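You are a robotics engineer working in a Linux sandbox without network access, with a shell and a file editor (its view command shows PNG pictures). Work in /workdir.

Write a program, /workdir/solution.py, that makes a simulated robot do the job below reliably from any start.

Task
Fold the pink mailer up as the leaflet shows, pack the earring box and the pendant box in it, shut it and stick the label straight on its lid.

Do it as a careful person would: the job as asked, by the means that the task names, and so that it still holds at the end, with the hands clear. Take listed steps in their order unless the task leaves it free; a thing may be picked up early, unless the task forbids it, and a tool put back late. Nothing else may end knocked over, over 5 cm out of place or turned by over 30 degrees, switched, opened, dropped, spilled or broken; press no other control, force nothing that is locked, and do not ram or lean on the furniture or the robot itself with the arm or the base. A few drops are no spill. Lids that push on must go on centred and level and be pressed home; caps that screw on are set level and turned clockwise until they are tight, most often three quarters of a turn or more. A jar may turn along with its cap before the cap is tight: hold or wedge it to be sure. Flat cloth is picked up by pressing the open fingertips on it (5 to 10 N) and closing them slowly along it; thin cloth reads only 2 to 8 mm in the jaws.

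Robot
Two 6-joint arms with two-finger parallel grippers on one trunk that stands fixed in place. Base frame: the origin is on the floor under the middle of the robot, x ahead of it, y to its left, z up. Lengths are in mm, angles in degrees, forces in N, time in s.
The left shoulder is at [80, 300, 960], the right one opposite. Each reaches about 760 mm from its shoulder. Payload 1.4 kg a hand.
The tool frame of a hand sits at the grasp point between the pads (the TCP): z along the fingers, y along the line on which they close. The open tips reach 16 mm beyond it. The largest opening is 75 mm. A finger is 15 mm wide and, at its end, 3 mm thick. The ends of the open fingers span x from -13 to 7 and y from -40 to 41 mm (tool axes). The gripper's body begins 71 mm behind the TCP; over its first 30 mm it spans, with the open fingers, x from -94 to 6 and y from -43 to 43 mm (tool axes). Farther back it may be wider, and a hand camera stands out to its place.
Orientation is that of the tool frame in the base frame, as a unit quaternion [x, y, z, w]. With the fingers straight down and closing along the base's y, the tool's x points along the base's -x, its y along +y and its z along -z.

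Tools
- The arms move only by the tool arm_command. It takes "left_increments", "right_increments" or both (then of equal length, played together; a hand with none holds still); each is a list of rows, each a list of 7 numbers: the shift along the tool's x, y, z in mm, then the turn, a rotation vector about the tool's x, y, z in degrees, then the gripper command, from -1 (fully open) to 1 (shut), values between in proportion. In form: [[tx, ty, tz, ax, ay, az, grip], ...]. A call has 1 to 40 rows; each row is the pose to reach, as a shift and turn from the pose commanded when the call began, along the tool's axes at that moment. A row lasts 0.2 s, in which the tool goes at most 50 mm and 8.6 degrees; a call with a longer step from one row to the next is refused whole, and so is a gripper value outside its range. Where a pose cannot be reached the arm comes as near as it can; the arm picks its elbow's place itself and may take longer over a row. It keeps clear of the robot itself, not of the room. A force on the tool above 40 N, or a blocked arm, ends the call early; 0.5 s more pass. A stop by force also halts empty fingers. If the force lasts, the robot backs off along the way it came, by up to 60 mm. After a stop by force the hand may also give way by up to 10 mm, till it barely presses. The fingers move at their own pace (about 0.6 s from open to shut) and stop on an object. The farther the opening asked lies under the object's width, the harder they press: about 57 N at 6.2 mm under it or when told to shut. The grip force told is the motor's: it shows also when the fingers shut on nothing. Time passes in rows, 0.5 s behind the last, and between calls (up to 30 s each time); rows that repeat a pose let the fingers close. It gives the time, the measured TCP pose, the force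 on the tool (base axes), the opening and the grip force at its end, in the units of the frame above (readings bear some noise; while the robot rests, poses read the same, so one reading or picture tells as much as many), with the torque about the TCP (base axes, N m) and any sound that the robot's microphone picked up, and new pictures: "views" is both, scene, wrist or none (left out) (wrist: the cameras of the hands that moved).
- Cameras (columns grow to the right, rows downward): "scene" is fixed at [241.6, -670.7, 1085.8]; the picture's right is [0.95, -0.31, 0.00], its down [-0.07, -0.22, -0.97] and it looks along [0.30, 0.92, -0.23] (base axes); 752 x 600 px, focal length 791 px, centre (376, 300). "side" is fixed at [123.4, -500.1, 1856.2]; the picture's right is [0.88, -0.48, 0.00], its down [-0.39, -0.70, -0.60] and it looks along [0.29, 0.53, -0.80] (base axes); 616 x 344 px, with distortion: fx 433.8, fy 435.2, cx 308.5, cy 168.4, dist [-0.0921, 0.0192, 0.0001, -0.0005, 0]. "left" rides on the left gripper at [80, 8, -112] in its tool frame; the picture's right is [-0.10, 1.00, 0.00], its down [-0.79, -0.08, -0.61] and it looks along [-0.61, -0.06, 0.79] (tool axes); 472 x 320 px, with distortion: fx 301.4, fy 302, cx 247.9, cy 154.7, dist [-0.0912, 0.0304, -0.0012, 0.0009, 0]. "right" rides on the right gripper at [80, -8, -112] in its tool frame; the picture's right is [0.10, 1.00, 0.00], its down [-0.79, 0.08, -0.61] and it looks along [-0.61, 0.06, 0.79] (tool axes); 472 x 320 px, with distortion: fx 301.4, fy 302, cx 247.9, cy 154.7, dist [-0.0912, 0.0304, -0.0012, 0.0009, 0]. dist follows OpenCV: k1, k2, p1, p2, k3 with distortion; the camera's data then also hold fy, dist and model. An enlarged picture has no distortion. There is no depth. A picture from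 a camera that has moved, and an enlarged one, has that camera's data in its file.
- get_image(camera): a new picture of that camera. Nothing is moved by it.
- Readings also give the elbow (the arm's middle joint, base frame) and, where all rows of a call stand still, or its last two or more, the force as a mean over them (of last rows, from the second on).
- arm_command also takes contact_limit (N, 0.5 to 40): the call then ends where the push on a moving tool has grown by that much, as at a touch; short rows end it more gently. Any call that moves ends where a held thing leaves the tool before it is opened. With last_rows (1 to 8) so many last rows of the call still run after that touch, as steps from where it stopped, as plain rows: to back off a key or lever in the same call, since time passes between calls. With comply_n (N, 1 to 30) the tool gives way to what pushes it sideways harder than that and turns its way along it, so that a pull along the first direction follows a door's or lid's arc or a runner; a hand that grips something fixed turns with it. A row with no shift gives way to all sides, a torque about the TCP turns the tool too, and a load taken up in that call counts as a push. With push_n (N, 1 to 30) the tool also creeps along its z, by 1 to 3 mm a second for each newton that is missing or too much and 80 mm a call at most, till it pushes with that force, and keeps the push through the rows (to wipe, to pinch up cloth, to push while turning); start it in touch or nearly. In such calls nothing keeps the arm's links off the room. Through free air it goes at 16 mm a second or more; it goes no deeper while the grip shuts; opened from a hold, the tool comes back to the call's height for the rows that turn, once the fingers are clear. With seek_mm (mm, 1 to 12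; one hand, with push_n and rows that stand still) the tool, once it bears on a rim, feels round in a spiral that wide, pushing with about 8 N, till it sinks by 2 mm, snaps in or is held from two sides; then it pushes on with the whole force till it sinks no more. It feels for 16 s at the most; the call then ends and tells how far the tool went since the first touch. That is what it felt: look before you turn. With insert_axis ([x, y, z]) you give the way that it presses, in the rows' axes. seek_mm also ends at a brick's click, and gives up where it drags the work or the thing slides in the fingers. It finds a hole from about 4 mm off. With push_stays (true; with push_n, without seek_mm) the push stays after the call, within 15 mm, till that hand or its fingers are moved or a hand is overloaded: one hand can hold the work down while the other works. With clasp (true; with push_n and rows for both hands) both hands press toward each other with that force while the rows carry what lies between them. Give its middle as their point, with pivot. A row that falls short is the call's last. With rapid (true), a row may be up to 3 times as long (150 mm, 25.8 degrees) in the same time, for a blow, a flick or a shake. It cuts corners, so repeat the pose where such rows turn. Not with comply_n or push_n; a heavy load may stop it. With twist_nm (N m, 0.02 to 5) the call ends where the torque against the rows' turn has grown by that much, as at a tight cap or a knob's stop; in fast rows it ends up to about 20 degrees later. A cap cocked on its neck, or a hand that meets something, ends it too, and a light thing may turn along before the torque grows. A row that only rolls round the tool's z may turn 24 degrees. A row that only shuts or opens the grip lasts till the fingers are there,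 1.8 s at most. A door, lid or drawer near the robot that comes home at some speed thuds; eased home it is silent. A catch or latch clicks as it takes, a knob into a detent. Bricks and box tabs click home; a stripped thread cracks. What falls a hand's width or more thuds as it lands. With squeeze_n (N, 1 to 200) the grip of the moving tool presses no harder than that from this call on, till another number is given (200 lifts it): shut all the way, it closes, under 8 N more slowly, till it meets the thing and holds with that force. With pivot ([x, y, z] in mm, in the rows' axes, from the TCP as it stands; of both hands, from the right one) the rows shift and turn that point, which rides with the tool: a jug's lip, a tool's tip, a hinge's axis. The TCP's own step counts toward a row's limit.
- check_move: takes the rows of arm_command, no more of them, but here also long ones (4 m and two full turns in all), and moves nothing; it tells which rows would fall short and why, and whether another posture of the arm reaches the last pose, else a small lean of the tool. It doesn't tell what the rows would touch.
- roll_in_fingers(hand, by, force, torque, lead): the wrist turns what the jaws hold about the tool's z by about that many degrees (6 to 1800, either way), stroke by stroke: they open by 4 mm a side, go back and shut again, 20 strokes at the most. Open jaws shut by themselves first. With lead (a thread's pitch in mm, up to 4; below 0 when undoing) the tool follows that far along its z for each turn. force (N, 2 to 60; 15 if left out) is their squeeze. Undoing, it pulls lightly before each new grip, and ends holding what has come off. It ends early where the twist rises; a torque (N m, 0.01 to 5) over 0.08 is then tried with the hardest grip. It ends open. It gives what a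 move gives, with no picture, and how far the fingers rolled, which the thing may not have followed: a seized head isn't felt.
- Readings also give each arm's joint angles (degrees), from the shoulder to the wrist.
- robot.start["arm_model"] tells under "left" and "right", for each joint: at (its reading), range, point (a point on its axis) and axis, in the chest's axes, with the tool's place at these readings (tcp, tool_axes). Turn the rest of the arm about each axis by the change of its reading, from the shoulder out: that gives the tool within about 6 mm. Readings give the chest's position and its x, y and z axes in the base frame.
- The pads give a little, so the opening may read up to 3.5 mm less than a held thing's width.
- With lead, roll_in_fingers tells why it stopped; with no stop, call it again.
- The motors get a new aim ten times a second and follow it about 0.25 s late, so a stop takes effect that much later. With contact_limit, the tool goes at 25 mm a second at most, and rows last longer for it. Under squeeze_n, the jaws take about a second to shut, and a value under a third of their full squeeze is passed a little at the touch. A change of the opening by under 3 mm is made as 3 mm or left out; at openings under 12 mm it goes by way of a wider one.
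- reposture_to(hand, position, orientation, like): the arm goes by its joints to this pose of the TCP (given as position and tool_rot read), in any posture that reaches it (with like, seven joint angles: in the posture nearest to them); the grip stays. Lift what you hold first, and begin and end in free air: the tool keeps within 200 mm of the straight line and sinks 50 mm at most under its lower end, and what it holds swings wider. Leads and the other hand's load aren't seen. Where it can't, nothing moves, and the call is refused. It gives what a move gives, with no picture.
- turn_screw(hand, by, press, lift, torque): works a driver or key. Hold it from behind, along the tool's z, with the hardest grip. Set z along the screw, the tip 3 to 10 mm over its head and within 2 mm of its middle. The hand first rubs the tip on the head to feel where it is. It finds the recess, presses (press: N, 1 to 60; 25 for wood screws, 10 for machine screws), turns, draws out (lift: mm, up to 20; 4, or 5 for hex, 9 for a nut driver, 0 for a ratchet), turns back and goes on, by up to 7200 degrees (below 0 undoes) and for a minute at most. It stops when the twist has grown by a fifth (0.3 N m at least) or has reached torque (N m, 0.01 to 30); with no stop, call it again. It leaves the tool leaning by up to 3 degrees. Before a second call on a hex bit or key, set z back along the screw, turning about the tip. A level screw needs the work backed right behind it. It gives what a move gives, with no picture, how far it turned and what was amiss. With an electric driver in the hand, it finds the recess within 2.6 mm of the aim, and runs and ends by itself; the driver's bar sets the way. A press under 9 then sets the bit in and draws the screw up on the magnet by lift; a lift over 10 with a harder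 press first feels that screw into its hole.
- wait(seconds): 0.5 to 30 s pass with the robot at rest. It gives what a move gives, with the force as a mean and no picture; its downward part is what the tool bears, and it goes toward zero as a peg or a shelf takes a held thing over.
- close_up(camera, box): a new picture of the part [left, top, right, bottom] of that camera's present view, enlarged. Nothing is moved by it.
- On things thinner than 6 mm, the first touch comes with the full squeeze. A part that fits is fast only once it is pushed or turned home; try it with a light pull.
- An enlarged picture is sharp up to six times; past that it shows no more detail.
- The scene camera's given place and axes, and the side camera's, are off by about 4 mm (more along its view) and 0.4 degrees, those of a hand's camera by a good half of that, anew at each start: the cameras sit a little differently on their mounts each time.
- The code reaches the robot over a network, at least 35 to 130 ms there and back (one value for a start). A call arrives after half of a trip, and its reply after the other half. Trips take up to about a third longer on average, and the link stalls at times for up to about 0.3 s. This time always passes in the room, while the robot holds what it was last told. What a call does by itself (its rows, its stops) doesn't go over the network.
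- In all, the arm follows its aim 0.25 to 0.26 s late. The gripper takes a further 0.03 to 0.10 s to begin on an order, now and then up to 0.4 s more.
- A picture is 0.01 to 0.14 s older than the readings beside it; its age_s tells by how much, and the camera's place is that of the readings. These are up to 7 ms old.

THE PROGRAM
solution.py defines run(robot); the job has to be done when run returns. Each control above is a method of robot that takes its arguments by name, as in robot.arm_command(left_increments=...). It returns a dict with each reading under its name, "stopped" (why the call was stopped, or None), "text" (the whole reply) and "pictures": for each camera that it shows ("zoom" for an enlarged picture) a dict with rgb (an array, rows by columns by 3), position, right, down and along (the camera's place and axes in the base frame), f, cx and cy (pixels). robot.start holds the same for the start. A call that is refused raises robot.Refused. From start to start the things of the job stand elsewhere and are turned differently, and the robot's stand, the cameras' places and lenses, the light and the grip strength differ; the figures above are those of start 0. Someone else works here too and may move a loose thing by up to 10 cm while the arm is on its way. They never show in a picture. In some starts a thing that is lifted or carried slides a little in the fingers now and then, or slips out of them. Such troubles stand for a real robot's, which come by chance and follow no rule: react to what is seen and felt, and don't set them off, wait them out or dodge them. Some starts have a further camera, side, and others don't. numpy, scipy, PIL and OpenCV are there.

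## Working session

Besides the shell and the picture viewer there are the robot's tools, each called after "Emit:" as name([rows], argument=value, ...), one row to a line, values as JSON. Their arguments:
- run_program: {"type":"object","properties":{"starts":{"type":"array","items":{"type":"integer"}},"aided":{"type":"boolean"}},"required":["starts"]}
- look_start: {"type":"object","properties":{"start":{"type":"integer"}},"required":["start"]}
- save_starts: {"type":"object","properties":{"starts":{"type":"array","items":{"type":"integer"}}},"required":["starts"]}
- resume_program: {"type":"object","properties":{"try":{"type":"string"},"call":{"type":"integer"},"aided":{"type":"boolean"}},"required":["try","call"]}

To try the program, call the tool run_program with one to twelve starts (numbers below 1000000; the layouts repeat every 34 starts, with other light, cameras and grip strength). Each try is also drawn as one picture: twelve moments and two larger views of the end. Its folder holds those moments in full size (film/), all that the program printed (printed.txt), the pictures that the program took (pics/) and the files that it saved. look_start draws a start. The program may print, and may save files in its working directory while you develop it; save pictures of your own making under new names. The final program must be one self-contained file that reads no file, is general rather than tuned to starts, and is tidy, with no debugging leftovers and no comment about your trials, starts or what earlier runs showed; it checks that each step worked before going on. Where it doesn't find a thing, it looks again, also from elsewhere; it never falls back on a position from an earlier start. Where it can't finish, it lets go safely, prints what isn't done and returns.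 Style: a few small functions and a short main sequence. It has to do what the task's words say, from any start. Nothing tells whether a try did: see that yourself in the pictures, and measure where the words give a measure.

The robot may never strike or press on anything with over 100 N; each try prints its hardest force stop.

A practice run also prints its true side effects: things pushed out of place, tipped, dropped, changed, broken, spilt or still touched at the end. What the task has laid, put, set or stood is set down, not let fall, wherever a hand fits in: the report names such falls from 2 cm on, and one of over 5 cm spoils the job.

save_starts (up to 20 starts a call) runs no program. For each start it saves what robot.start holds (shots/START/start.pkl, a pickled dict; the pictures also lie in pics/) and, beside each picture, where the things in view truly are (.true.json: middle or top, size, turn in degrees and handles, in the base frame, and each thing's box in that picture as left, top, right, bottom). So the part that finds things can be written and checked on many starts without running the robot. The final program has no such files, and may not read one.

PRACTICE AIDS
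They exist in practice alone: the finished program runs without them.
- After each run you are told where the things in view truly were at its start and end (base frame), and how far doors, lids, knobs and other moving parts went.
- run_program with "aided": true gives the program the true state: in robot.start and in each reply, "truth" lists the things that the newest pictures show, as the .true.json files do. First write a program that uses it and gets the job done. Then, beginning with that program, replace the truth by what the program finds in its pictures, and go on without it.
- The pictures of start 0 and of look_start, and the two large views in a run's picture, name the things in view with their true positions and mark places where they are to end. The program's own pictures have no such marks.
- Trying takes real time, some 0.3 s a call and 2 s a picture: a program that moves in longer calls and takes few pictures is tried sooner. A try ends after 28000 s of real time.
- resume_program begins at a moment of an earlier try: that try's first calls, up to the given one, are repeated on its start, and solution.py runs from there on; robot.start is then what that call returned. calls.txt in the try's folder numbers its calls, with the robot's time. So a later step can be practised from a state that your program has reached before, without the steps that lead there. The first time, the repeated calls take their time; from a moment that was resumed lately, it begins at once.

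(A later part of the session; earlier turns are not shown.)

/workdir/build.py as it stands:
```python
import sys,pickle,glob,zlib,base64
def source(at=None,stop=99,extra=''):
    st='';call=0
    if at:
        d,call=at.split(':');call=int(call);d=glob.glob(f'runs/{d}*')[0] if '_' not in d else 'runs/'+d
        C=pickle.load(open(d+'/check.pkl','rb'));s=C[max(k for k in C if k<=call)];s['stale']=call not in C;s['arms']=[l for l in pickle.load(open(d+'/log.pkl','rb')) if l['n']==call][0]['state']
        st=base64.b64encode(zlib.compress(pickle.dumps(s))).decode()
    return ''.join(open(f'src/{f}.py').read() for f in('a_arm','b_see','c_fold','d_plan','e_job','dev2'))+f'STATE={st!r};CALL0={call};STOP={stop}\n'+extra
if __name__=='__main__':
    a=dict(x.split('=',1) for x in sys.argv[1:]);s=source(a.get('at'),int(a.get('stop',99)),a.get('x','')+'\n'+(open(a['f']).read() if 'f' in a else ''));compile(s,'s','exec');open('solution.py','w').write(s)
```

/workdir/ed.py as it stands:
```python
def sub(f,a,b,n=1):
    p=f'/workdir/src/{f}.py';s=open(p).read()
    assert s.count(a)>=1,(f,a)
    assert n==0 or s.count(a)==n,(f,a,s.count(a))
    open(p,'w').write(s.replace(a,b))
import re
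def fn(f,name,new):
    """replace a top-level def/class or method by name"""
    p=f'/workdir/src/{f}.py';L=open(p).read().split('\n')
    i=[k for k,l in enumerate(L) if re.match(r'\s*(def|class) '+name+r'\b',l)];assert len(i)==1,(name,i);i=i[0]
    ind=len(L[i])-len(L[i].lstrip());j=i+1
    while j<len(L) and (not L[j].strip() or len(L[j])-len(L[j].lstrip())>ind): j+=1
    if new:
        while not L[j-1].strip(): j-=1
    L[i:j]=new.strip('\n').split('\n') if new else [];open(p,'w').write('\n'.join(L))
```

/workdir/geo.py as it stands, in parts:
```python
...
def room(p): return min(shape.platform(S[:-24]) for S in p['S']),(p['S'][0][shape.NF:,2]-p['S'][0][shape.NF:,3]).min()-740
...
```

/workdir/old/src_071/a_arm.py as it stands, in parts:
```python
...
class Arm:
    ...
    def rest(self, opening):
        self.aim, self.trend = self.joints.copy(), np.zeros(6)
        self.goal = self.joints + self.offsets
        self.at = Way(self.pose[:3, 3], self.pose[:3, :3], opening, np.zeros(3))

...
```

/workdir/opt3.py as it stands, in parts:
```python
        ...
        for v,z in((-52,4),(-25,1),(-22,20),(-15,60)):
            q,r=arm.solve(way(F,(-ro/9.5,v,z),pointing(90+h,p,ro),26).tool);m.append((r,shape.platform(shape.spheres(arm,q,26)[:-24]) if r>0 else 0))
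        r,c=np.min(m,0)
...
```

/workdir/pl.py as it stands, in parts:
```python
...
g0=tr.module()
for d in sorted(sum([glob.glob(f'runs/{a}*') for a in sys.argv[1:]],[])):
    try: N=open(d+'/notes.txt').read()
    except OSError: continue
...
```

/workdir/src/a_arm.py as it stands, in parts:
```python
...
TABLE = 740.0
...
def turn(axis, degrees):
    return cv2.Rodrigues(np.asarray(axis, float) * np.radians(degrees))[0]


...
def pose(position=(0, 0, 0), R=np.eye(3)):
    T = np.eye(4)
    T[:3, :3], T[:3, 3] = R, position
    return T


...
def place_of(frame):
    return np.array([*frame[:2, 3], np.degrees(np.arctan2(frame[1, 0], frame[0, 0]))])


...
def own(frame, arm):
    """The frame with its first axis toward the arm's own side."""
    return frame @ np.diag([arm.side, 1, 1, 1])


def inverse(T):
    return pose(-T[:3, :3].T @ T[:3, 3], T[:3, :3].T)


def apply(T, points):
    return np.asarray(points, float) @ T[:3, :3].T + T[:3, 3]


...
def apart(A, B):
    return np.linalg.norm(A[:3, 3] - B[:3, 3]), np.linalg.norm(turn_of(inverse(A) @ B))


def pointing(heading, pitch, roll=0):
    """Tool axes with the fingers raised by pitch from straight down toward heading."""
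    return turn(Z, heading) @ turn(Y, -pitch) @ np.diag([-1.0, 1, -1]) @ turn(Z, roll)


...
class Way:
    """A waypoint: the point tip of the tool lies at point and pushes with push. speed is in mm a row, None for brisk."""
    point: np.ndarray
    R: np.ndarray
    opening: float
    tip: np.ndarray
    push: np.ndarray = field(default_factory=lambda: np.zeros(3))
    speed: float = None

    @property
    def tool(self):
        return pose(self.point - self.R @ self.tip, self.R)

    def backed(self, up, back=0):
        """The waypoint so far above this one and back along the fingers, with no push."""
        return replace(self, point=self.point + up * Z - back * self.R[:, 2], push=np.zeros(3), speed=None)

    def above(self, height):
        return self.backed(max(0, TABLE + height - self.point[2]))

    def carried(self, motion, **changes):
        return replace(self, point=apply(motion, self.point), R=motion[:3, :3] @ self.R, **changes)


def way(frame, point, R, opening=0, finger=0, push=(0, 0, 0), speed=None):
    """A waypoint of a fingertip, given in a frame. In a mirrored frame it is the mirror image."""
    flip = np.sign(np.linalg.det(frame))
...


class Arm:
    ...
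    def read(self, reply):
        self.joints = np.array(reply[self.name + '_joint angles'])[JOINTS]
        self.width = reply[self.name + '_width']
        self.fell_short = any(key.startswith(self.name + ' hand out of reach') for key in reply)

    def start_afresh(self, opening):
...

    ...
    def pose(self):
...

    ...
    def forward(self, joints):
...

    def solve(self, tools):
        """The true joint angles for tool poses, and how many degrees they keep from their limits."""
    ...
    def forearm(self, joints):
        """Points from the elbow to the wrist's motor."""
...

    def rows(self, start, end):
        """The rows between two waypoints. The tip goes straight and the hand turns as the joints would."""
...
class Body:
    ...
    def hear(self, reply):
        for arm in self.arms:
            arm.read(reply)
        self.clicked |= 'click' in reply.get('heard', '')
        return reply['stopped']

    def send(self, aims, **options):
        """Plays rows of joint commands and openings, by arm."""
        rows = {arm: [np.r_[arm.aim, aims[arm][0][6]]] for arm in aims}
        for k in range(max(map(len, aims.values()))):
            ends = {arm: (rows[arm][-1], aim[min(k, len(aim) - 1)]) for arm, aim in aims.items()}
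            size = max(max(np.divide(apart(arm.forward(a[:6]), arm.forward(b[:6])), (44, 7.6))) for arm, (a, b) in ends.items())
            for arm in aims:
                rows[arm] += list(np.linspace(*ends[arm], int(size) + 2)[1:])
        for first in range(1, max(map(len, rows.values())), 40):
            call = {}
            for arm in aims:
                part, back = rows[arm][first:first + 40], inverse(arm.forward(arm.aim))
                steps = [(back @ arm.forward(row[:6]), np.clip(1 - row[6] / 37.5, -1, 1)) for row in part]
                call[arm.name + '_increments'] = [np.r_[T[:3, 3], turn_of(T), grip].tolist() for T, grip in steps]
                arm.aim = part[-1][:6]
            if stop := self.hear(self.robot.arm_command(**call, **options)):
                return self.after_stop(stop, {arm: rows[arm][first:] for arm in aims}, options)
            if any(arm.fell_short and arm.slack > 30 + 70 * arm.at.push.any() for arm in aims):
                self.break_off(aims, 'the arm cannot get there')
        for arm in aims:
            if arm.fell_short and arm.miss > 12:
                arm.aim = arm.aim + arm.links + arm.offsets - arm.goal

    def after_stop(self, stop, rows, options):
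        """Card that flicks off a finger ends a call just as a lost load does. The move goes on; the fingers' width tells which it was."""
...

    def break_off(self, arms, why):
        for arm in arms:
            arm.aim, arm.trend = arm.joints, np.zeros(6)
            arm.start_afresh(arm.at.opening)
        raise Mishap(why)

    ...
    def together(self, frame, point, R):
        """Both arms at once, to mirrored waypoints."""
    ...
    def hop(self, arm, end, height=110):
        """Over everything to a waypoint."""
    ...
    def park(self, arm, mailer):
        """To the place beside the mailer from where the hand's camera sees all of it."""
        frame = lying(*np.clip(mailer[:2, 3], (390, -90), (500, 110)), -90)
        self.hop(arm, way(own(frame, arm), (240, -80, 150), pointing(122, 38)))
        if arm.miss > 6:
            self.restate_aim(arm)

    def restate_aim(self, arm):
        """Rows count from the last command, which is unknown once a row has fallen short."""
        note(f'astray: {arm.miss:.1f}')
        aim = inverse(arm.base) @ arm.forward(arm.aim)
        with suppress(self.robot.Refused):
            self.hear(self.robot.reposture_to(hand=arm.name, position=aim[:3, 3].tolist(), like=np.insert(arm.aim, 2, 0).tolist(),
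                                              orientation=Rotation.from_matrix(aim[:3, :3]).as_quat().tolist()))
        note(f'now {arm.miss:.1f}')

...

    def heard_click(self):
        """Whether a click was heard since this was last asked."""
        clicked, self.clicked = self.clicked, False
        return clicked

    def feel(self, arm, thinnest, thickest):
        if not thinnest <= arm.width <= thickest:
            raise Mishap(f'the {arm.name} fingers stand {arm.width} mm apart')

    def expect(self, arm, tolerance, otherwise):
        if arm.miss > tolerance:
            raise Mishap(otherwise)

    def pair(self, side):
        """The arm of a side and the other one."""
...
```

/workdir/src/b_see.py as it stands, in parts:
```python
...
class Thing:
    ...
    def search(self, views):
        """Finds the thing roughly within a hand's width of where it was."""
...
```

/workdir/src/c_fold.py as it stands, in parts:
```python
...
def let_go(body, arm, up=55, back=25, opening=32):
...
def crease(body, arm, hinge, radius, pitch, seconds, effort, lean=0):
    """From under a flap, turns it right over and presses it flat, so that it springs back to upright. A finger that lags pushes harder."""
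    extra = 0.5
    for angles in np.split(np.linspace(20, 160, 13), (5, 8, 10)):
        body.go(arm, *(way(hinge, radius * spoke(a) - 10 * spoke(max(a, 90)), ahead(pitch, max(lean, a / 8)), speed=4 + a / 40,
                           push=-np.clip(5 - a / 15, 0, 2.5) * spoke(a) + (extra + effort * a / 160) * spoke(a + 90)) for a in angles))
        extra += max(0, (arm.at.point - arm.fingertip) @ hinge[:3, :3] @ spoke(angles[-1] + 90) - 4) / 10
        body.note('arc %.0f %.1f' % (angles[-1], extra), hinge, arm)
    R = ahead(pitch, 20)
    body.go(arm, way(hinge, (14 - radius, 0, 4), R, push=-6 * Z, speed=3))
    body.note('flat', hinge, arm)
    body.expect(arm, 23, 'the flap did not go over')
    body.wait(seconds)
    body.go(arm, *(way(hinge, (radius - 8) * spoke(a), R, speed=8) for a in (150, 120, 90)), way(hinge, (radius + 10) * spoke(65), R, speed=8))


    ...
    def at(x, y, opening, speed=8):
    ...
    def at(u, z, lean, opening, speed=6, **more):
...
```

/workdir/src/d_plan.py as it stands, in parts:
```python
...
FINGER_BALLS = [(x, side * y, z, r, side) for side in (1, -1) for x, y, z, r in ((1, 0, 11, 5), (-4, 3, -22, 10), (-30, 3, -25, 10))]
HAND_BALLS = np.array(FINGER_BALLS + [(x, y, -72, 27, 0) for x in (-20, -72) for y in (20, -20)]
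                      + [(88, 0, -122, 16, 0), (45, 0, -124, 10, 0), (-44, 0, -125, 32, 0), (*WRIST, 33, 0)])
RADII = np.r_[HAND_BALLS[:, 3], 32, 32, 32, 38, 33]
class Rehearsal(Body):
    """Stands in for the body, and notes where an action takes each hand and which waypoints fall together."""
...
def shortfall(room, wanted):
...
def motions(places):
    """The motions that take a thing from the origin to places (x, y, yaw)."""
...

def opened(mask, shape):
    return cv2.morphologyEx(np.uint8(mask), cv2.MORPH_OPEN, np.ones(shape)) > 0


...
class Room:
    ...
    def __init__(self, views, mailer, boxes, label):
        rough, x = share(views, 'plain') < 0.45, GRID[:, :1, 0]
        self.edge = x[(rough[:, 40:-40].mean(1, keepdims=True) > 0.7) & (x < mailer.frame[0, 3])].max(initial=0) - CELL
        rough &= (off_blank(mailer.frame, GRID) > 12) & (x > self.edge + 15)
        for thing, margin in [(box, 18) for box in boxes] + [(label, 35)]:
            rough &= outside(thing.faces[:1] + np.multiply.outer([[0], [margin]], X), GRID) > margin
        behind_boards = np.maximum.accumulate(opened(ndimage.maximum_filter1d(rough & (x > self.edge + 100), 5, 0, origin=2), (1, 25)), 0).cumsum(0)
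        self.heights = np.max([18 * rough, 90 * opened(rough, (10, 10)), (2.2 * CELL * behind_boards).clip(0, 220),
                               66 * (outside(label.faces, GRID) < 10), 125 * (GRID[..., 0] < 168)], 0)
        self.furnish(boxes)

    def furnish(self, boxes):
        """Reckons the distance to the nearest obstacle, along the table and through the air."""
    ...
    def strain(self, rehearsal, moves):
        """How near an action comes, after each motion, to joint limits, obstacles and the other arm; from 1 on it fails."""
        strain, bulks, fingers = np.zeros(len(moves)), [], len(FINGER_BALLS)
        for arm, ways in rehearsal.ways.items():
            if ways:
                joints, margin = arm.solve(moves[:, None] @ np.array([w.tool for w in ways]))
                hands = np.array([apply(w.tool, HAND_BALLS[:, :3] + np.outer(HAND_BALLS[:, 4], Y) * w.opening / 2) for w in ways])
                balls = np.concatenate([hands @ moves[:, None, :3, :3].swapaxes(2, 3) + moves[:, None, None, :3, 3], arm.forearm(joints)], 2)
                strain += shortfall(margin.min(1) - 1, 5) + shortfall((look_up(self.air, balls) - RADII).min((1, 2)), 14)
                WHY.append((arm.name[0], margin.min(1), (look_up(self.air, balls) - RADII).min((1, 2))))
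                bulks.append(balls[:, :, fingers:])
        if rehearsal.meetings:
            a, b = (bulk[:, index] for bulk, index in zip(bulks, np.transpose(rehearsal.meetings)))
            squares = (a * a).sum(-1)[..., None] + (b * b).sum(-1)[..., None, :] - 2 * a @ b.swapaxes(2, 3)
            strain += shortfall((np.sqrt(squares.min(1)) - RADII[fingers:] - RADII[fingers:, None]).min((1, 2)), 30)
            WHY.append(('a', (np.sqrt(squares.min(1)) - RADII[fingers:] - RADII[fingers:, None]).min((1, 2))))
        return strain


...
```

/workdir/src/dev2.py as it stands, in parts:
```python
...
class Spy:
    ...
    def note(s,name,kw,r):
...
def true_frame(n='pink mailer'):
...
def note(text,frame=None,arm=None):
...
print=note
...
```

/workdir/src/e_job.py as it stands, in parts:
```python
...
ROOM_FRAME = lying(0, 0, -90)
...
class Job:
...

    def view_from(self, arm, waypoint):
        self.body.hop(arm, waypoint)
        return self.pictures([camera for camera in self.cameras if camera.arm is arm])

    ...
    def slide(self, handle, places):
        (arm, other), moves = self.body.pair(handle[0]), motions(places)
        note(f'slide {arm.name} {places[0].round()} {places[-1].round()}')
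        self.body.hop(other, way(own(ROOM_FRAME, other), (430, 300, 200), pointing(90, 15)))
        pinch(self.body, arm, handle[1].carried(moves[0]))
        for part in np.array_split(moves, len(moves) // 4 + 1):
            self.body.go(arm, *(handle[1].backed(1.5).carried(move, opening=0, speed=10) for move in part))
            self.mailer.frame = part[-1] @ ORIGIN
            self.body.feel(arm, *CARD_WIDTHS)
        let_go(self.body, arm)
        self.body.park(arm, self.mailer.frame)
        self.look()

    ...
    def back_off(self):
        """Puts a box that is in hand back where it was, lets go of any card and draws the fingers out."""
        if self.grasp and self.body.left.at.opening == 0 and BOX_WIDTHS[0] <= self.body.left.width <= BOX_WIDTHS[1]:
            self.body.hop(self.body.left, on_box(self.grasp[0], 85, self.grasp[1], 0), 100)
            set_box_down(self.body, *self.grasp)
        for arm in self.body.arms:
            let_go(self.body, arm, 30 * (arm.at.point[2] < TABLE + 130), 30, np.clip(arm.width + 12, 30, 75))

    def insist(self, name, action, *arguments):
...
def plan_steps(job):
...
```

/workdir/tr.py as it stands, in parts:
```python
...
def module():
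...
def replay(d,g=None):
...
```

```bash
cd /workdir && cat > mt.py <<'EOF'
"""'would meet' events: model distances at the commanded poses"""
import sys,glob,re,pickle,numpy as np,tr
from scipy.spatial.transform import Rotation
g0=tr.module()
NAMES=['f']*6+['b1','b2','b3','b4','cam','stalk','neck','wrist','fa4','fa6','fa8','fa10','motor']
def balls(g,a,T,op):
    j=a.solve(T)[0]
    return np.vstack([g.apply(T,g.HAND_BALLS[:,:3]+np.outer(g.HAND_BALLS[:,4],g.Y)*op/2),a.forearm(j)])
for d in sorted(sum([glob.glob(f'runs/{a}*') for a in sys.argv[1:]],[])):
    try: N=open(d+'/notes.txt').read()
    except OSError: continue
    if 'would meet' not in N: continue
    prev=None;g0.TRUTH.clear()
    try:
      for g,job,l in tr.replay(d[5:],g0):
        for k in l:
            if 'out of reach' in k and prev and (m:=re.search(r'row (\d+): the arm would meet the (\w+).*by ([\d.]+)',l[k])):
                a,o=job.body.pair(1 if k[0]=='r' else -1);r=int(m[1]);rows=[[0]*7]+l['kw'][a.name+'_increments']
                T=lambda x:a.forward(prev[a.name])@g.pose(x[:3],g.turn(x[3:6],1))
                B=balls(g,o,o.forward(prev[o.name]),o.at.opening);out=[]
                for x in rows[r-1:r+1]:
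                    A=balls(g,a,T(x),a.at.opening)
                    if m[2]=='other':
                        D=np.linalg.norm(A[:,None]-B,axis=-1)-g.RADII-g.RADII[:,None];i,j=np.unravel_index(D.argmin(),D.shape);out.append(f'{NAMES[i]}-{NAMES[j]} {D.min():.0f}')
                    else:
                        A=g.apply(g.inverse(a.base),A);D=np.hypot((A[:,0]-160).clip(0),(A[:,2]-860).clip(0))-g.RADII;out.append(f'{NAMES[D.argmin()]} {D.min():.0f} {A[D.argmin()].round()}')
                print(d[5:],l['n'],a.name[0],m[2],f'row {r}/{len(rows)-1} by {m[3]}',out,'read-row',[round(g.apart(T(x),a.forward(a.joints))[0]) for x in rows[max(0,r-2):r+1]],'step',round(g.apart(T(rows[r-1]),T(rows[r]))[0],1),'toend',round(g.apart(T(rows[r-1]),T(rows[-1]))[0],1))
        prev={a.name:np.array(a.aim) for a in job.body.arms}
    except Exception as e: print(d,repr(e)[:60])
EOF
grep -l "would meet" runs/09[5-9]*/notes.txt runs/1*/notes.txt; python mt.py 09[5-9] 1
```

```text
runs/100_start38/notes.txt
runs/100_start58/notes.txt
runs/101_start50/notes.txt
runs/106_start55/notes.txt
100_start38 116 r other row 7/24 by 4.0 ['b4-fa6 39', 'b4-fa6 36'] read-row [5, 12, 19] step 6.9 toend 260.3
100_start58 122 l robot row 28/29 by 6.0 ['b4 3 [189. 104. 865.]', 'b4 2 [189. 104. 858.]'] read-row [11, 1, 8] step 7.4 toend 9.9
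101_start50 117 r robot row 34/34 by 3.0 ['b3 4 [ 191. -109.  854.]', 'b3 4 [ 191. -109.  851.]'] read-row [6, 5, 7] step 2.5 toend 2.5
106_start55 88 l robot row 25/26 by 11.0 ['b4 3 [190.  75. 855.]', 'b4 3 [190.  75. 848.]'] read-row [7, 5, 12] step 7.1 toend 9.5
106_start55 141 l other row 4/6 by 10.0 ['b3-motor 1', 'b3-motor 2'] read-row [8, 10, 15] step 6.6 toend 21.4
106_start55 144 l other row 2/15 by 6.0 ['b3-motor 10', 'b3-motor 2'] read-row [52, 23, 9] step 15.7 toend 86.8
106_start55 146 l other row 1/7 by 8.0 ['b3-motor -3', 'b3-motor -2'] read-row [10, 16] step 8.0 toend 64.9
106_start55 149 r other row 2/10 by 4.0 ['motor-f 23', 'motor-b3 18'] read-row [50, 46, 35] step 11.3 toend 41.2
106_start55 150 r other row 1/7 by 23.0 ['motor-b3 11', 'motor-b3 12'] read-row [14, 21] step 23.2 toend 83.4
```

```bash
cd /workdir && cat > mc.py <<'EOF'
"""least commanded clearance arm-arm / arm-platform per step"""
import sys,glob,re,pickle,numpy as np,tr,collections
g0=tr.module()
NAMES=['f']*6+['b1','b2','b3','b4','cam','stalk','neck','wrist','fa4','fa6','fa8','fa10','motor']
def balls(g,a,j):
    T=a.forward(j)
    return np.vstack([g.apply(T,g.HAND_BALLS[:,:3]+np.outer(g.HAND_BALLS[:,4],g.Y)*a.at.opening/2),a.forearm(j)])
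R=collections.defaultdict(dict);P=collections.defaultdict(dict)
for d in sorted(sum([glob.glob(f'runs/{a}*') for a in sys.argv[1:]],[])):
    try: N=open(d+'/notes.txt').read()
    except OSError: continue
    S=[(int(a),b,c) for a,b,c in re.findall(r'(?m)^(\d+) ((?:crease|stand|fold|roll the|pack|shut the|stick)[a-z ]+) ([\d.]+ \[.*?\])',N)]
    g0.TRUTH.clear()
    for g,job,l in tr.replay(d[5:],g0):
        s=[x for x in S if x[0]<l['n']]
        if not s or l['call']!='arm_command': continue
        s=s[-1];A,B=(g.apply(g.inverse(a.base),balls(g,a,a.aim)) for a in job.body.arms);A2,B2=(balls(g,a,a.goal) for a in job.body.arms)
        D,D2=((np.linalg.norm(a[:,None]-b,axis=-1)-g.RADII-g.RADII[:,None])[6:,6:] for a,b in((A,B),(A2,B2)));i,j=np.unravel_index(D.argmin(),D.shape)
        k=(d[5:],s[0]);R[s[1]][k]=min(R[s[1]].get(k,(999,)),(round(D.min()),round(D2.min()),NAMES[i+6],NAMES[j+6],l['n'],round(g.place_of(g.true_frame())[2]),s[2]))
        C=np.vstack([A,B]);p=(np.hypot((C[:,0]-160).clip(0),(C[:,2]-860).clip(0))-np.r_[g.RADII,g.RADII]).min();P[s[1]][k]=min(P[s[1]].get(k,999),round(p))
for s,v in R.items():
    print(s,len(v),'arms',sorted(x[0] for x in v.values())[:9],'platform',sorted(P[s].values())[:9])
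    for k,x in sorted(v.items(),key=lambda kv:kv[1])[:3]:
        if x[0]<22: print('    ',k[0],*x)
EOF
time python mc.py 099 100 101 106
```

```text
crease a back ear 56 arms [12, 15, 17, 17, 17, 18, 19, 21, 30] platform [-5, -5, 19, 27, 33, 33, 38, 40, 41]
     100_start42 12 18 b3 b3 57 -154 0.17 [-1, 42, -1, 1, -140, 104, 49]
     099_start14 15 35 b4 wrist 75 -50 0.00 [1, 42, 1, 1, 25, 36, 42]
     106_start48 17 36 b4 wrist 75 -51 0.00 [1, 42, 1, 1, 25, 36, 42]
stand the front wall up 50 arms [-11, 15, 22, 24, 27, 29, 30, 36, 36] platform [2, 3, 4, 7, 12, 13, 14, 15, 15]
     106_start55 -11 26 b3 motor 145 -119 0.00 [-1, 27]
     101_start45 15 38 motor b4 144 -47 0.00 [1, 27]
fold a front ear in 90 arms [40, 42, 44, 45, 47, 48, 48, 48, 48] platform [10, 12, 12, 24, 34, 35, 37, 38, 49]
crease the other back ear 45 arms [56, 74, 75, 76, 76, 77, 77, 78, 78] platform [57, 58, 58, 67, 68, 69, 70, 71, 72]
stand the back wall up and roll a side wall 45 arms [4, 15, 19, 20, 23, 23, 25, 25, 27] platform [3, 4, 5, 9, 10, 11, 16, 18, 22]
     100_start58 4 29 motor motor 222 -84 0.00 [-1]
     106_start57 15 33 motor motor 230 -82 0.00 [-1]
     100_start45 19 30 motor motor 206 -89 0.00 [-1]
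roll the other side wall 48 arms [13, 19, 23, 23, 23, 23, 23, 24, 25] platform [-1, 7, 9, 9, 10, 11, 13, 16, 19]
     100_start37 13 43 motor motor 217 -91 0.00 [1]
     101_start50 19 34 motor motor 263 -98 0.00 [1, 40]
pack the pendant box 45 arms [12, 89, 95, 100, 106, 114, 116, 117, 117] platform [8, 12, 13, 23, 28, 29, 39, 41, 42]
     101_start50 12 13 motor b3 313 -98 0.00 [1]
pack the earring box 45 arms [75, 86, 89, 101, 101, 109, 111, 112, 112] platform [24, 25, 25, 35, 40, 47, 49, 50, 50]
fold a lid wing 84 arms [66, 67, 67, 67, 67, 67, 68, 68, 68] platform [67, 67, 69, 69, 70, 70, 71, 71, 72]
fold the tuck flap 42 arms [78, 79, 82, 83, 83, 84, 85, 85, 85] platform [31, 33, 37, 37, 47, 50, 67, 69, 69]
shut the lid 42 arms [44, 46, 46, 46, 47, 49, 49, 49, 50] platform [67, 69, 70, 71, 72, 72, 72, 72, 72]
stick the label on 48 arms [11, 12, 12, 13, 16, 17, 19, 19, 22] platform [13, 13, 14, 15, 22, 27, 32, 34, 34]
     106_start54 11 26 b4 b4 379 -96 0.10 []
     099_start30 12 11 b4 b2 383 -96 0.64 []
     106_start61 12 36 b4 b4 351 -101 0.00 []
real	0m17.412s
user	0m13.008s
sys	0m2.121s
```

```bash
cd /workdir && grep -h SHORT runs/0[89]*/notes.txt runs/1*/notes.txt | sed -E 's/^[0-9]+ SHORT (left|right) *//; s/row [0-9]+/row N/g; s/\).*//; s/[0-9.]+ mm and [0-9.]+/X/' | sort | uniq -c; grep SHORT runs/0[89]*/notes.txt runs/1*/notes.txt | grep -v "would meet" | cut -c1-220 | tail
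```

```text
      2 row N (row N: joint 4 at its end (1 is at the shoulder
      9 row N (row N: the arm would meet the other arm; short by X degrees
      5 row N (row N: the arm would meet the robot's body; short by X degrees
runs/089_start8/notes.txt:234 SHORT left  row 10 (row 10: joint 4 at its end (1 is at the shoulder); short by 17.0 mm and 2.0 degrees)  
runs/089_start8/notes.txt:241 SHORT left  row 3 (row 3: joint 4 at its end (1 is at the shoulder); short by 6.0 mm and 1.0 degrees)  
```

```bash
cd /workdir && cp -r src src_106 && python - <<'EOF'
from ed import *
sub('a_arm',"""        self.fell_short = any(key.startswith(self.name + ' hand out of reach') for key in reply)
""","")
sub('a_arm',"""    @property
    def slack(self):
        return apart(self.forward(self.aim), self.forward(self.joints))[0]

""","")
sub('a_arm',"""        return reply['stopped']
""","""        return reply
""")
sub('a_arm',"""            if stop := self.hear(self.robot.arm_command(**call, **options)):
                return self.after_stop(stop, {arm: rows[arm][first:] for arm in aims}, options)
            if any(arm.fell_short and arm.slack > 30 + 70 * arm.at.push.any() for arm in aims):
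                self.break_off(aims, 'the arm cannot get there')
        for arm in aims:
            if arm.fell_short and arm.miss > 12:
                arm.aim = arm.aim + arm.links + arm.offsets - arm.goal
""","""            reply = self.hear(self.robot.arm_command(**call, **options))
            if reply['stopped']:
                return self.after_stop(reply['stopped'], {arm: rows[arm][first:] for arm in aims}, options)
            if barred := re.search(r'row (\\d+): the arm would meet', reply['text']):
                return self.after_halt({arm: rows[arm][first + int(barred[1]) - 2:] for arm in aims})
""")
sub('a_arm',"""    def break_off(self, arms, why):
        for arm in arms:
            arm.aim, arm.trend = arm.joints, np.zeros(6)
            arm.start_afresh(arm.at.opening)
""","""    def after_halt(self, rest):
        \"\"\"The robot has halted at the first of these rows to keep clear of itself. That will do if little of the way was left.\"\"\"
        for arm, rows in rest.items():
            arm.aim = rows[0][:6]
        if any(apart(arm.forward(arm.aim), arm.forward(rows[-1][:6]))[0] > 25 for arm, rows in rest.items()):
            self.break_off(rest, 'the arm cannot get there')

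    def break_off(self, arms, why):
        for arm in arms:
            arm.trend = np.zeros(6)
            arm.start_afresh(arm.at.opening)
""")
sub('d_plan',"""                bulks.append(balls[:, :, fingers:])
        if rehearsal.meetings:
            a, b = (bulk[:, index] for bulk, index in zip(bulks, np.transpose(rehearsal.meetings)))
            squares = (a * a).sum(-1)[..., None] + (b * b).sum(-1)[..., None, :] - 2 * a @ b.swapaxes(2, 3)
            strain += shortfall((np.sqrt(squares.min(1)) - RADII[fingers:] - RADII[fingers:, None]).min((1, 2)), 30)
            WHY.append(('a', (np.sqrt(squares.min(1)) - RADII[fingers:] - RADII[fingers:, None]).min((1, 2))))
        return strain
""","""                pushes = np.array([w.push for w in ways]) @ moves[:, :3, :3].swapaxes(1, 2)
                bulks.append((balls, balls + GIVE * pushes[:, :, None]))
        if rehearsal.meetings:
            truly, as_commanded = (clearance(*pair, rehearsal.meetings) for pair in zip(*bulks))
            strain += np.maximum(shortfall(truly, 30), shortfall(as_commanded, 20))
            WHY.append(('a', truly, as_commanded))
        return strain
""")
sub('d_plan',"strain, bulks, fingers = np.zeros(len(moves)), [], len(FINGER_BALLS)","strain, bulks = np.zeros(len(moves)), []")
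sub('d_plan','''def opened(mask''','''def clearance(left, right, meetings):
    """The least room between the two arms, fingers aside, over the pairs of waypoints that fall together."""
    bulky = slice(len(FINGER_BALLS), None)
    a, b = (balls[:, index, bulky] for balls, index in zip((left, right), np.transpose(meetings)))
    squares = (a * a).sum(-1)[..., None] + (b * b).sum(-1)[..., None, :] - 2 * a @ b.swapaxes(2, 3)
    return (np.sqrt(squares.min(1)) - RADII[bulky] - RADII[bulky, None]).min((1, 2))


def opened(mask''')
sub('d_plan',"38, 33]\n","38, 33]\nGIVE = 2.5  # mm by which the command lies beyond the arm for each newton of push\n")
sub('d_plan',"GRID[..., 0] < 168","GRID[..., 0] < 174")
sub('e_job',"""        self.body.hop(other, way(own(ROOM_FRAME, other), (430, 300, 200), pointing(90, 15)))
""","""        self.stand_aside(other)
""")
sub('e_job',"""    def view_from(self""","""    def stand_aside(self, arm):
        self.body.hop(arm, way(own(ROOM_FRAME, arm), (430, 300, 200), pointing(90, 15)))

    def view_from(self""")
sub('e_job',"""            let_go(self.body, arm, 30 * (arm.at.point[2] < TABLE + 130), 30, np.clip(arm.width + 12, 30, 75))
""","""            with suppress(Mishap):
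                let_go(self.body, arm, 30 * (arm.at.point[2] < TABLE + 130), 30, np.clip(arm.width + 12, 30, 75))
                self.stand_aside(arm)
""")
sub('e_job','lets go of any card and draws the fingers out."""','lets go of any card and takes each hand away unless the other bars it."""')
EOF
cat > mw.py <<'EOF'
"""rehearsed clearances by yaw"""
import numpy as np,tr
for g,job,l in tr.replay('106_start55'):
    if l['n']==131: break
job.room.furnish([])
for name,act,vs in (('front',g.crease_front_wall,[(-1,15),(-1,27)]),('back',g.raise_back_wall,[(-1,)]),('other',g.roll_other_wall,[(1,40),(1,28)]),('ear',g.crease_back_ear,[(1,22,1,1,25,36,42),(1,42,1,1,25,36,42)]),('label',g.stick_label,[(g.pointing(90,90,-90),),(g.pointing(90,90,90),)])):
  for v in vs:
    for x,y in((400,70),(400,0),(450,0)):
        g.WHY.clear();s=job.room.strain(g.Rehearsal(job.body,act,g.ORIGIN,*v),g.motions([(x,y,a) for a in range(-125,-50,12)]))
        print(name,[a for a in v if np.ndim(a)==0],x,y,*[w.round().astype(int) for w in g.WHY[-1][1:]],s.round(1))
EOF
python mw.py
```

```text
front [-1, 15] 400 70 [45 45 45 45 45 45 45] [34 45 45 45 45 45 44] [ 8.2  0.   0.   0.   0.   6.1 27.2]
front [-1, 15] 400 0 [45 45 45 45 45 45 44] [44 45 45 45 45 45 33] [0.  0.  0.  0.  0.  0.4 2.8]
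front [-1, 15] 450 0 [45 45 45 45 45 45 23] [45 45 45 45 45 45 18] [ 0.7  2.6  0.8  0.   0.  16.2 24.4]
front [-1, 27] 400 70 [11 29 38 38 38 38 38] [-6 13 31 36 36 36 36] [9.8 0.1 0.  0.  0.  0.4 2.8]
front [-1, 27] 400 0 [20 36 38 38 38 38 38] [ 4 23 36 36 36 36 32] [0.6 0.  0.  0.  0.  0.4 2.8]
front [-1, 27] 450 0 [26 38 38 38 38 38 30] [10 28 36 36 36 36 20] [0.4 1.2 0.7 0.3 0.  0.  0. ]
back [-1] 400 70 [39 32 37 43 37 33 31] [39 32 37 43 37 33 31] [ 0.1  0.1  0.   0.   0.  12.6 51. ]
back [-1] 400 0 [36 32 43 37 33 33 39] [36 32 43 37 33 33 39] [23.7  0.1  0.   0.   0.   5.8 20.7]
back [-1] 450 0 [33 35 48 46 41 39  6] [33 35 48 46 41 39  6] [24.6 25.  25.2  0.   0.1 14.5 26.5]
other [1, 40] 400 70 [36 40 38 39 46 45 40] [30 33 38 39 46 45 34] [17.5  4.1  0.   0.   4.9 10.8  1.7]
other [1, 40] 400 0 [37 37 36 41 47 42 40] [30 37 36 41 47 37 34] [17.8  4.1  0.   0.   0.3  5.6 10.8]
other [1, 40] 450 0 [39 45 45 49 50 40 35] [32 42 45 49 50 37 29] [0.4 0.  0.  1.6 4.9 8.6 2. ]
other [1, 28] 400 70 [36 43 33 27 29 35 32] [35 38 33 27 29 35 32] [17.5  4.1  0.   0.   4.9 10.8  1.7]
other [1, 28] 400 0 [38 35 27 26 34 32 32] [36 35 27 26 34 32 27] [17.8  4.1  0.   0.   0.3  5.6 10.8]
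other [1, 28] 450 0 [41 41 35 35 40 34 30] [38 41 35 35 40 34 26] [0.4 0.  0.  1.6 4.9 8.6 2. ]
ear [1, 22, 1, 1, 25, 36, 42] 400 70 [-9  2 17 29 38 44 42] [-41 -40 -30 -29 -29 -29 -29] [10.   9.   6.2  6.   6.   6.   7.4]
ear [1, 22, 1, 1, 25, 36, 42] 400 0 [-4 10 26 33 44 43 38] [-41 -35 -29 -29 -29 -29 -29] [ 9.3  7.6  9.9 11.4  9.9  6.2  6. ]
ear [1, 22, 1, 1, 25, 36, 42] 450 0 [ 0 14 30 38 44 44 37] [-41 -32 -29 -29 -29 -29 -29] [11.8 13.2 16.8 11.7  6.4  6.1  9.5]
ear [1, 42, 1, 1, 25, 36, 42] 400 70 [-20 -14   3  24  28  33  36] [-35 -45 -51 -39 -35 -35 -35] [ 7.7 10.7 12.5  8.6  7.7  7.7  7.7]
ear [1, 42, 1, 1, 25, 36, 42] 400 0 [-19  -7  14  25  28  35  36] [-37 -52 -44 -35 -35 -35 -35] [ 8.  12.9 11.  12.6 13.3  9.3  8.5]
ear [1, 42, 1, 1, 25, 36, 42] 450 0 [-16   0  20  32  35  36  36] [-43 -52 -41 -35 -35 -35 -35] [10.1 17.1 20.  15.8  9.3  9.2 15.5]
label [] 400 70 [18 18 18 18 18 18 18] [16 16 16 16 16 16 16] [53.3  4.3  0.2  0.2  0.2  0.2  0.2]
label [] 400 0 [18 18 18 18 18 18 18] [14 16 16 16 16 16 16] [37.   0.2  0.2  0.2  0.2  0.2  0.2]
label [] 450 0 [-28   0  18  18  18  18  18] [-37 -17  16  16  16  16  16] [52.8 28.   0.2  0.2  0.2  0.2  0.2]
label [] 400 70 [37 37 37 37 37 37 37] [35 35 35 35 35 35 35] [154.8 188.7 110.9  47.4  10.6   0.    0. ]
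label [] 400 0 [37 37 37 37 37 37 37] [35 35 35 35 35 35 35] [187.8 168.8  87.3  30.3   2.9   0.    0. ]
label [] 450 0 [13 37 37 37 37 37 37] [-6 35 35 35 35 35 35] [226.  152.   58.3  15.5   0.2   0.    0. ]
```

```bash
cd /workdir && python - <<'EOF'
from ed import *
sub('c_fold',"(arm.at.point - arm.fingertip) @ hinge","body.lag(arm) @ hinge")
sub('a_arm',"""    def feel(self""","""    def lag(self, arm):
        return arm.at.point - arm.fingertip

    def feel(self""")
sub('a_arm',"""    @property
    def miss(self):
        return np.linalg.norm(self.fingertip - self.at.point)

""","")
sub('a_arm',"if arm.miss > 6:","if np.linalg.norm(self.lag(arm)) > 8:")
sub('a_arm',"if arm.miss > tolerance:","if np.linalg.norm(self.lag(arm)) > tolerance:")
sub('a_arm',"{arm.miss:.1f}","{self.lag(arm).round(1)}",2)
sub('d_plan',"""    def heard_click(self):""","""    def lag(self, arm):
        return np.zeros(3)

    def heard_click(self):""")
EOF
grep -n "\.miss\b" src/*.py *.py | grep -v solution | head; python mw.py | grep -E "^(front|ear)"; cat dry2.py
```

```text
front [-1, 15] 400 70 [45 45 45 45 45 45 45] [34 45 45 45 45 45 44] [ 8.2  0.   0.   0.   0.   6.1 27.2]
front [-1, 15] 400 0 [45 45 45 45 45 45 44] [44 45 45 45 45 45 33] [0.  0.  0.  0.  0.  0.4 2.8]
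front [-1, 15] 450 0 [45 45 45 45 45 45 23] [45 45 45 45 45 45 18] [ 0.7  2.6  0.8  0.   0.  16.2 24.4]
front [-1, 27] 400 70 [11 29 38 38 38 38 38] [-6 13 31 36 36 36 36] [9.8 0.1 0.  0.  0.  0.4 2.8]
front [-1, 27] 400 0 [20 36 38 38 38 38 38] [ 4 23 36 36 36 36 32] [0.6 0.  0.  0.  0.  0.4 2.8]
front [-1, 27] 450 0 [26 38 38 38 38 38 30] [10 28 36 36 36 36 20] [0.4 1.2 0.7 0.3 0.  0.  0. ]
ear [1, 22, 1, 1, 25, 36, 42] 400 70 [-9  2 17 29 38 44 42] [21 23 18 23 34 37 32] [2.4 0.9 0.2 0.  0.  0.  1.4]
ear [1, 22, 1, 1, 25, 36, 42] 400 0 [-4 10 26 33 44 43 38] [24 16 18 27 39 33 31] [1.3 0.6 3.9 5.4 3.9 0.2 0. ]
ear [1, 22, 1, 1, 25, 36, 42] 450 0 [ 0 14 30 38 44 44 37] [29 22 24 33 41 34 31] [ 3.6  6.9 10.8  5.7  0.4  0.   3.5]
ear [1, 42, 1, 1, 25, 36, 42] 400 70 [-20 -14   3  24  28  33  36] [ 8 18 28 23 25 32 38] [2.7 2.2 0.8 0.  0.  0.  0. ]
ear [1, 42, 1, 1, 25, 36, 42] 400 0 [-19  -7  14  25  28  35  36] [12 25 20 20 27 34 37] [2.6 1.5 1.  4.9 5.7 1.7 0.8]
ear [1, 42, 1, 1, 25, 36, 42] 450 0 [-16   0  20  32  35  36  36] [16 31 27 29 34 38 38] [ 2.7  5.2 10.9  8.1  1.7  1.5  7.9]
"""python dry2.py RUN_startN ... : survey from the run's pictures, then the whole job with an ideal world"""
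import sys,pickle,time,traceback,types,numpy as np,cv2,build,shape
def dry(d,quiet=False,hook=None):
    mod=types.ModuleType('sol');sys.modules['sol']=mod;G=mod.__dict__;exec(compile(build.source(),'solution.py','exec'),G);G['DRY']=True;g=mod
    L=pickle.load(open(f'runs/{d}/log.pkl','rb'));[L[0].pop(k,0) for k in('truth','call','kw','n','state')]
    class Fake:
        start=L[0];Refused=RuntimeError
        def __getattr__(s,n): return lambda **k:dict(L[0])
    it=iter(L[1:]);old=d.startswith('071')
    def tour(job,frame=None,stops=g.WIDE_VIEWS):
        V=[];n=2*(12 if old and frame is not None else len(stops))+1
        while len(V)<n:
            l=next(it)
            for a,st in zip(job.body.arms,l['state']):
                a.aim=np.array(st[0])
                if 'left_joint angles' in l: a.read(l)
            V+=[g.View(c,l['pictures'][c.name]) for c in job.cameras if c.name in l.get('pictures',{})]
        return V
    W={};aim_for=g.Arm.aim_for
    def hooked(a,q,row):
        r=aim_for(a,q,row);job=g.JOB[0];a.S=[shape.spheres(a,q,row.opening)];b=a.base;a.base=np.eye(4);a.S.append(shape.spheres(a,r[:6],row.opening));a.base=b
        f=sys._getframe();names=[]
        while f:
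            if f.f_code.co_filename=='solution.py' and f.f_code.co_name not in('run','go','follow','insist','do'): names.insert(0,f.f_code.co_name)
            f=f.f_back
        o=job.body.pair(a.side)[1];S=a.S[0];body=S[shape.NF:]
        key=(job.mailer.frame.tobytes(),str(job.mailer.angles))
        if W.get('key')!=key: W['key']=key;P=g.rim_points(job.mailer.faces,10);W['P']=P[P[:,2]>750]
        v=[shape.gap(a.S[i][shape.NF::2],o.S[i][::2]) if hasattr(o,'S') else 999 for i in(0,1)]+[(g.look_up(job.room.air,S[:-24,:3])-S[:-24,3]).min(),(body[:,2]-body[:,3]).min()-740,min((q-a.offsets-a.low).min(),(a.high-q+a.offsets).min())]
        B=S if names[-1]=='hop' else body
        v.append(shape.gap(B,np.c_[W['P'],0*W['P'][:,0]]) if len(W['P']) and not {'raise_back_wall','shut_lid','stick_label'}&set(names) and names[-1]!='slide' and names[0]!='look' else 999)
        k=a.name[0]+':'+'/'.join(names);W[k]=np.minimum(W.get(k,999),v);return r
    def send(b,aims,**k):
        for a in aims: a.aim=aims[a][-1][:6];a.joints=a.goal-a.offsets;a.width=a.at.opening
    def follow(t,views,folds=()): t.angles.update(folds);return True
    if not quiet: g.Arm.aim_for=hooked
    g.Job.tour=tour;g.Job.pictures=lambda *a:[];g.Body.send=send;fit=g.Thing.fit;g.Thing.fit=lambda t,v,*a:bool(v) and fit(t,v,*a);g.Body.restate_aim=g.Body.hear=g.Body.feel=g.Body.expect=lambda *a:0;g.Thing.follow=follow;g.Job.is_shut=lambda j:True
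    def packed(j,b): j.view_from(j.body.left,g.way(j.mailer.frame,(0,-35,100),g.ahead(25)));j.body.park(j.body.left,j.mailer.frame);j.boxes.remove(b);j.room.furnish(j.boxes);return True
    g.Job.is_packed=packed;g.Job.is_labelled=lambda j:j.view_of(g.replace(j.label,frame=j.mailer.frame@g.LABEL_PLACE,height=58),j.body.right) or True
    note=g.note;g.note=lambda t,*a:t.startswith(('fit','spot','calib')) or ' 0.0' in t[-22:] and not t.startswith(('room','aside')) or note(t,*a)
    if hook: hook(g)
    t=time.time();g.run(Fake());print(d,'edge',g.JOB[0].room.edge,'%.0fs'%(time.time()-t))
    for k,v in W.items():
        bad=':' in k and [f'{n} {x:.0f}' for n,x,m in zip(('arms','armsCmd','obst','table','joint','card'),v,(18,12,5,12,1,6)) if x<m]
        if bad: print('TIGHT',k,*bad)
    return g
if __name__=='__main__':
    for d in sys.argv[1:]:
        if d!='-q': dry(d,'-q' in sys.argv)
```

```bash
cd /workdir; grep -A1 -h astray runs/1*/notes.txt | cut -c1-40 | paste - - - ; grep -n "lag\|after_halt" src/*.py | cut -c1-150; (python dry2.py 106_start55 106_start64 106_start66 -q > d1.txt 2>&1 & python dry2.py 101_start47 101_start50 100_start42 -q > d2.txt 2>&1; wait); cat d1.txt d2.txt | cut -c1-110 | sed 's/^[0-9]* //' | tr -s ' ' | paste -sd'|'
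```

```text
83 astray: 17.3  	84 now 9.8  	85 astray: 9.8  
86 now 10.0  	--	116 astray: 252.9  
117 now 251.5  	--	258 astray: 8.2  
259 now 8.3  	--	347 astray: 9.8  
348 now 4.2  	--	133 astray: 9.1  F93 lFE-34 rFE-34
134 now 8.5  	--	229 astray: 6.8  
230 now 6.8  	--	248 astray: 7.6  M372,44,-89
249 now 7.6  	--	255 astray: 6.8  
256 now 6.8  	--	100 astray: 12.5  
101 now 6.5  	104 astray: 6.6  	105 now 6.6  
--	330 astray: 6.9  	331 now 7.1  
src/a_arm.py:268:                return self.after_halt({arm: rows[arm][first + int(barred[1]) - 2:] for arm in aims})
src/a_arm.py:280:    def after_halt(self, rest):
src/a_arm.py:308:        if np.linalg.norm(self.lag(arm)) > 8:
src/a_arm.py:313:        note(f'astray: {self.lag(arm).round(1)}')
src/a_arm.py:318:        note(f'now {self.lag(arm).round(1)}')
src/a_arm.py:328:    def lag(self, arm):
src/a_arm.py:336:        if np.linalg.norm(self.lag(arm)) > tolerance:
src/c_fold.py:64:    """From under a flap, turns it right over and presses it flat, so that it springs back to upright. A finger that lags pushes hard
src/c_fold.py:69:        extra += max(0, body.lag(arm) @ hinge[:3, :3] @ spoke(angles[-1] + 90) - 4) / 10
src/d_plan.py:33:    def lag(self, arm):
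go |crease a back ear 0.05 [1, 22, 1, 1, 25, 36, 42] |room here 23.73 best 0.00 of 1000 |slide left [350. 26. -66.] [ 395. 71. -106.] |room here 0.93 best 0.00 of 1000 |slide left [ 395. 71. -106.] [380. 26. -91.] |DONE |106_start55 edge 245.0 31s|go |aside pendant box here 2.24 grasp 0.00 best 0.15 [315 340 -30] |aside earring box here 0.75 grasp 0.00 best 0.12 [ 315 440 -130] |crease a back ear 0.00 [-1, 22, -1, -1, 25, 36, 42] |room here 89.32 best 0.00 of 1000 |slide left [524. -68. 62.] [449. 7. -3.] |room here 62.21 best 0.00 of 1000 |slide right [449. 7. -3.] [419. 37. -83.] |room here 0.64 best 0.64 of 1000 |stick the label on 0.64 [] |DONE |106_start64 edge 240.0 32s|go |aside pendant box here 0.37 grasp 0.00 best 0.03 [ 545 320 -130] |crease a back ear 0.00 [1, 22, 1, 1, 25, 36, 42] |room here 0.96 best 0.00 of 908 |slide left [452. 20. -75.] [437. 5. -80.] |DONE |106_start66 edge 290.0 25s|go |aside pendant box here 0.43 grasp 0.00 best 0.02 [ 610 260 -150] |crease a back ear 0.00 [-1, 22, 1, 1, 25, 36, 42] |room here 1.83 best 0.00 of 1000 |slide left [ 386. -23. -111.] [401. 52. -91.] |room here 0.46 best 0.00 of 1000 |slide left [401. 52. -91.] [371. 67. -96.] |DONE |101_start47 edge 235.0 30s|go |aside pendant box here 0.96 grasp 0.00 best 0.08 [510 320 -90] |aside earring box here 4.36 grasp 0.00 best 0.12 [310 320 -30] |crease a back ear 0.00 [-1, 22, 1, 1, 25, 36, 42] |room here 21.64 best 0.00 of 752 |slide right [326. -63. -91.] [356. 12. -51.] |room here 6.29 best 0.00 of 774 |slide right [356. 12. -51.] [341. -3. -91.] |room here 0.44 best 0.00 of 794 |slide right [341. -3. -91.] [ 371. 42. -126.] |room here 25.72 best 0.00 of 1000 |slide left [ 371. 42. -126.] [386. 27. -91.] |DONE |101_start50 edge 195.0 29s|go |crease a back ear 0.17 [-1, 42, -1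, 1, -140, 104, 49] |room here 211.14 best 0.00 of 352 |slide left [ 509. 130. -155.] [434. 115. -85.] |room here 0.36 best 0.00 of 650 |slide right [434. 115. -85.] [434. 130. -80.] |room here 24.93 best 0.13 of 682 |slide left [434. 130. -80.] [434. -20. -70.] |room here 0.82 best 0.00 of 1000 |slide left [434. -20. -70.] [374. 85. -85.] |DONE |100_start42 edge 240.0 24s
```

```bash
cd /workdir && cat > x3.py <<'EOF'
def trial(job):
    job.mailer.angles[('back ear',1)]=90
    steps=plan_steps(job);steps[0].variants=[(-1,27)];job.make_room=lambda s:0
    job.insist('front',job.do,steps);note('OK')
EOF
python build.py at=106_start55:131 f=x3.py
```

```text
(no output)
```

Emit:
resume_program(try="106_start55", call=131, aided=true)

```text
start 55: the program ran to its end; ended at 645 s after 130 calls; force stops 0; side effects: mailer is still touched; mailer right back ear is still touched; picture: runs/107_start55/film.png
truly, at the start (base frame, mm): pink mailer middle [347.0, 28.0, 741.0], turned -65.0 degrees; earring box middle [546.0, 319.0, 749.0], turned 11.0 degrees; pink mailer inside top [351.0, 30.0, 742.0], turned -65.0 degrees; pendant box middle [308.0, 329.0, 749.0], turned -29.0 degrees; label middle [499.0, -162.0, 802.0], turned -113.0 degrees; pink mailer front wall middle [275.0, -5.0, 741.0], turned to 0.0 degrees (shut 90.0, open 0.0); pink mailer right front ear middle [318.0, -96.0, 741.0], turned to -0.0 degrees (shut 90.0, open 0.0); pink mailer left inner wall middle [276.0, 185.0, 741.0], turned to -0.0 degrees (shut 90.0, open 0.0); pink mailer left wall top middle [289.0, 157.0, 741.0], turned to -0.0 degrees (shut 90.0, open 0.0); pink mailer left outer wall middle [302.0, 128.0, 741.0], turned to -0.0 degrees (shut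 90.0, open 0.0); pink mailer right outer wall middle [393.0, -72.0, 741.0], turned to -0.0 degrees (shut 90.0, open 0.0); pink mailer right wall top middle [406.0, -100.0, 741.0], turned to -0.0 degrees (shut 90.0, open 0.0); pink mailer left back ear middle [377.0, 152.0, 741.0], turned to 0.0 degrees (shut 90.0, open 0.0); pink mailer left front ear middle [234.0, 87.0, 741.0], turned to -0.0 degrees (shut 90.0, open 0.0); pink mailer right inner wall middle [419.0, -128.0, 741.0], turned to -0.0 degrees (shut 90.0, open 0.0); pink mailer right back ear middle [460.0, -31.0, 741.0], turned to 0.0 degrees (shut 90.0, open 0.0)
truly, at the end (base frame, mm): pink mailer middle [405.0, 64.0, 741.0], turned -110.0 degrees; earring box middle [546.0, 319.0, 749.0], turned 11.0 degrees; pink mailer inside top [408.0, 62.0, 742.0], turned -110.0 degrees; pendant box middle [308.0, 329.0, 749.0], turned -29.0 degrees; label middle [499.0, -162.0, 802.0], turned -113.0 degrees; pink mailer right back ear middle [452.0, -35.0, 764.0], turned to 92.9 degrees (shut 90.0, open 0.0); pink mailer right outer wall middle [368.0, -40.0, 741.0], turned to 0.3 degrees (shut 90.0, open 0.0); pink mailer front wall middle [354.0, 82.0, 770.0], turned to 84.2 degrees (shut 90.0, open 0.0); pink mailer right wall top middle [357.0, -69.0, 741.0], turned to 0.4 degrees (shut 90.0, open 0.0); pink mailer left outer wall middle [442.0, 167.0, 741.0], turned to 0.0 degrees (shut 90.0, open 0.0); pink mailer left front ear middle [372.0, 176.0, 767.0], turned to -42.1 degrees (shut 90.0, open 0.0); pink mailer back wall middle [480.0, 37.0, 741.0], turned to 1.0 degrees (shut 90.0, open 0.0); pink mailer right inner wall middle [347.0, -98.0, 742.0], turned to 0.4 degrees (shut 90.0, open 0.0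); pink mailer left wall top middle [452.0, 197.0, 741.0], turned to 0.1 degrees (shut 90.0, open 0.0); pink mailer right front ear middle [308.0, -3.0, 767.0], turned to -42.2 degrees (shut 90.0, open 0.0); pink mailer left back ear middle [512.0, 132.0, 742.0], turned to 0.5 degrees (shut 90.0, open 0.0)
truly, parts that move: pink mailer front wall turns from 90 (shut) to 0 (open) degrees: 0 at the start, 0 to 164.8 on the way, 84.2 at the end; pink mailer right front ear turns from 90 (shut) to 0 (open) degrees: -0 at the start, -81.1 to 3.4 on the way, -42.2 at the end; pink mailer left inner wall turns from 90 (shut) to 0 (open) degrees: -0 at the start, -0 to 0.1 on the way, 0 at the end; pink mailer left wall top turns from 90 (shut) to 0 (open) degrees: -0 at the start, -0 to 0.2 on the way, 0.1 at the end; pink mailer left outer wall turns from 90 (shut) to 0 (open) degrees: -0 at the start, -0.1 to 0.6 on the way, 0 at the end; pink mailer right outer wall turns from 90 (shut) to 0 (open) degrees: -0 at the start, -0.2 to 7.2 on the way, 0.3 at the end; pink mailer right wall top turns from 90 (shut) to 0 (open) degrees: -0 at the start, -0 to 1.3 on the way, 0.4 at the end; pink mailer left back ear turns from 90 (shut) to 0 (open) degrees: 0 at the start, 0 to 0.7 on the way, 0.5 at the end
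261 GAVE UP front
```

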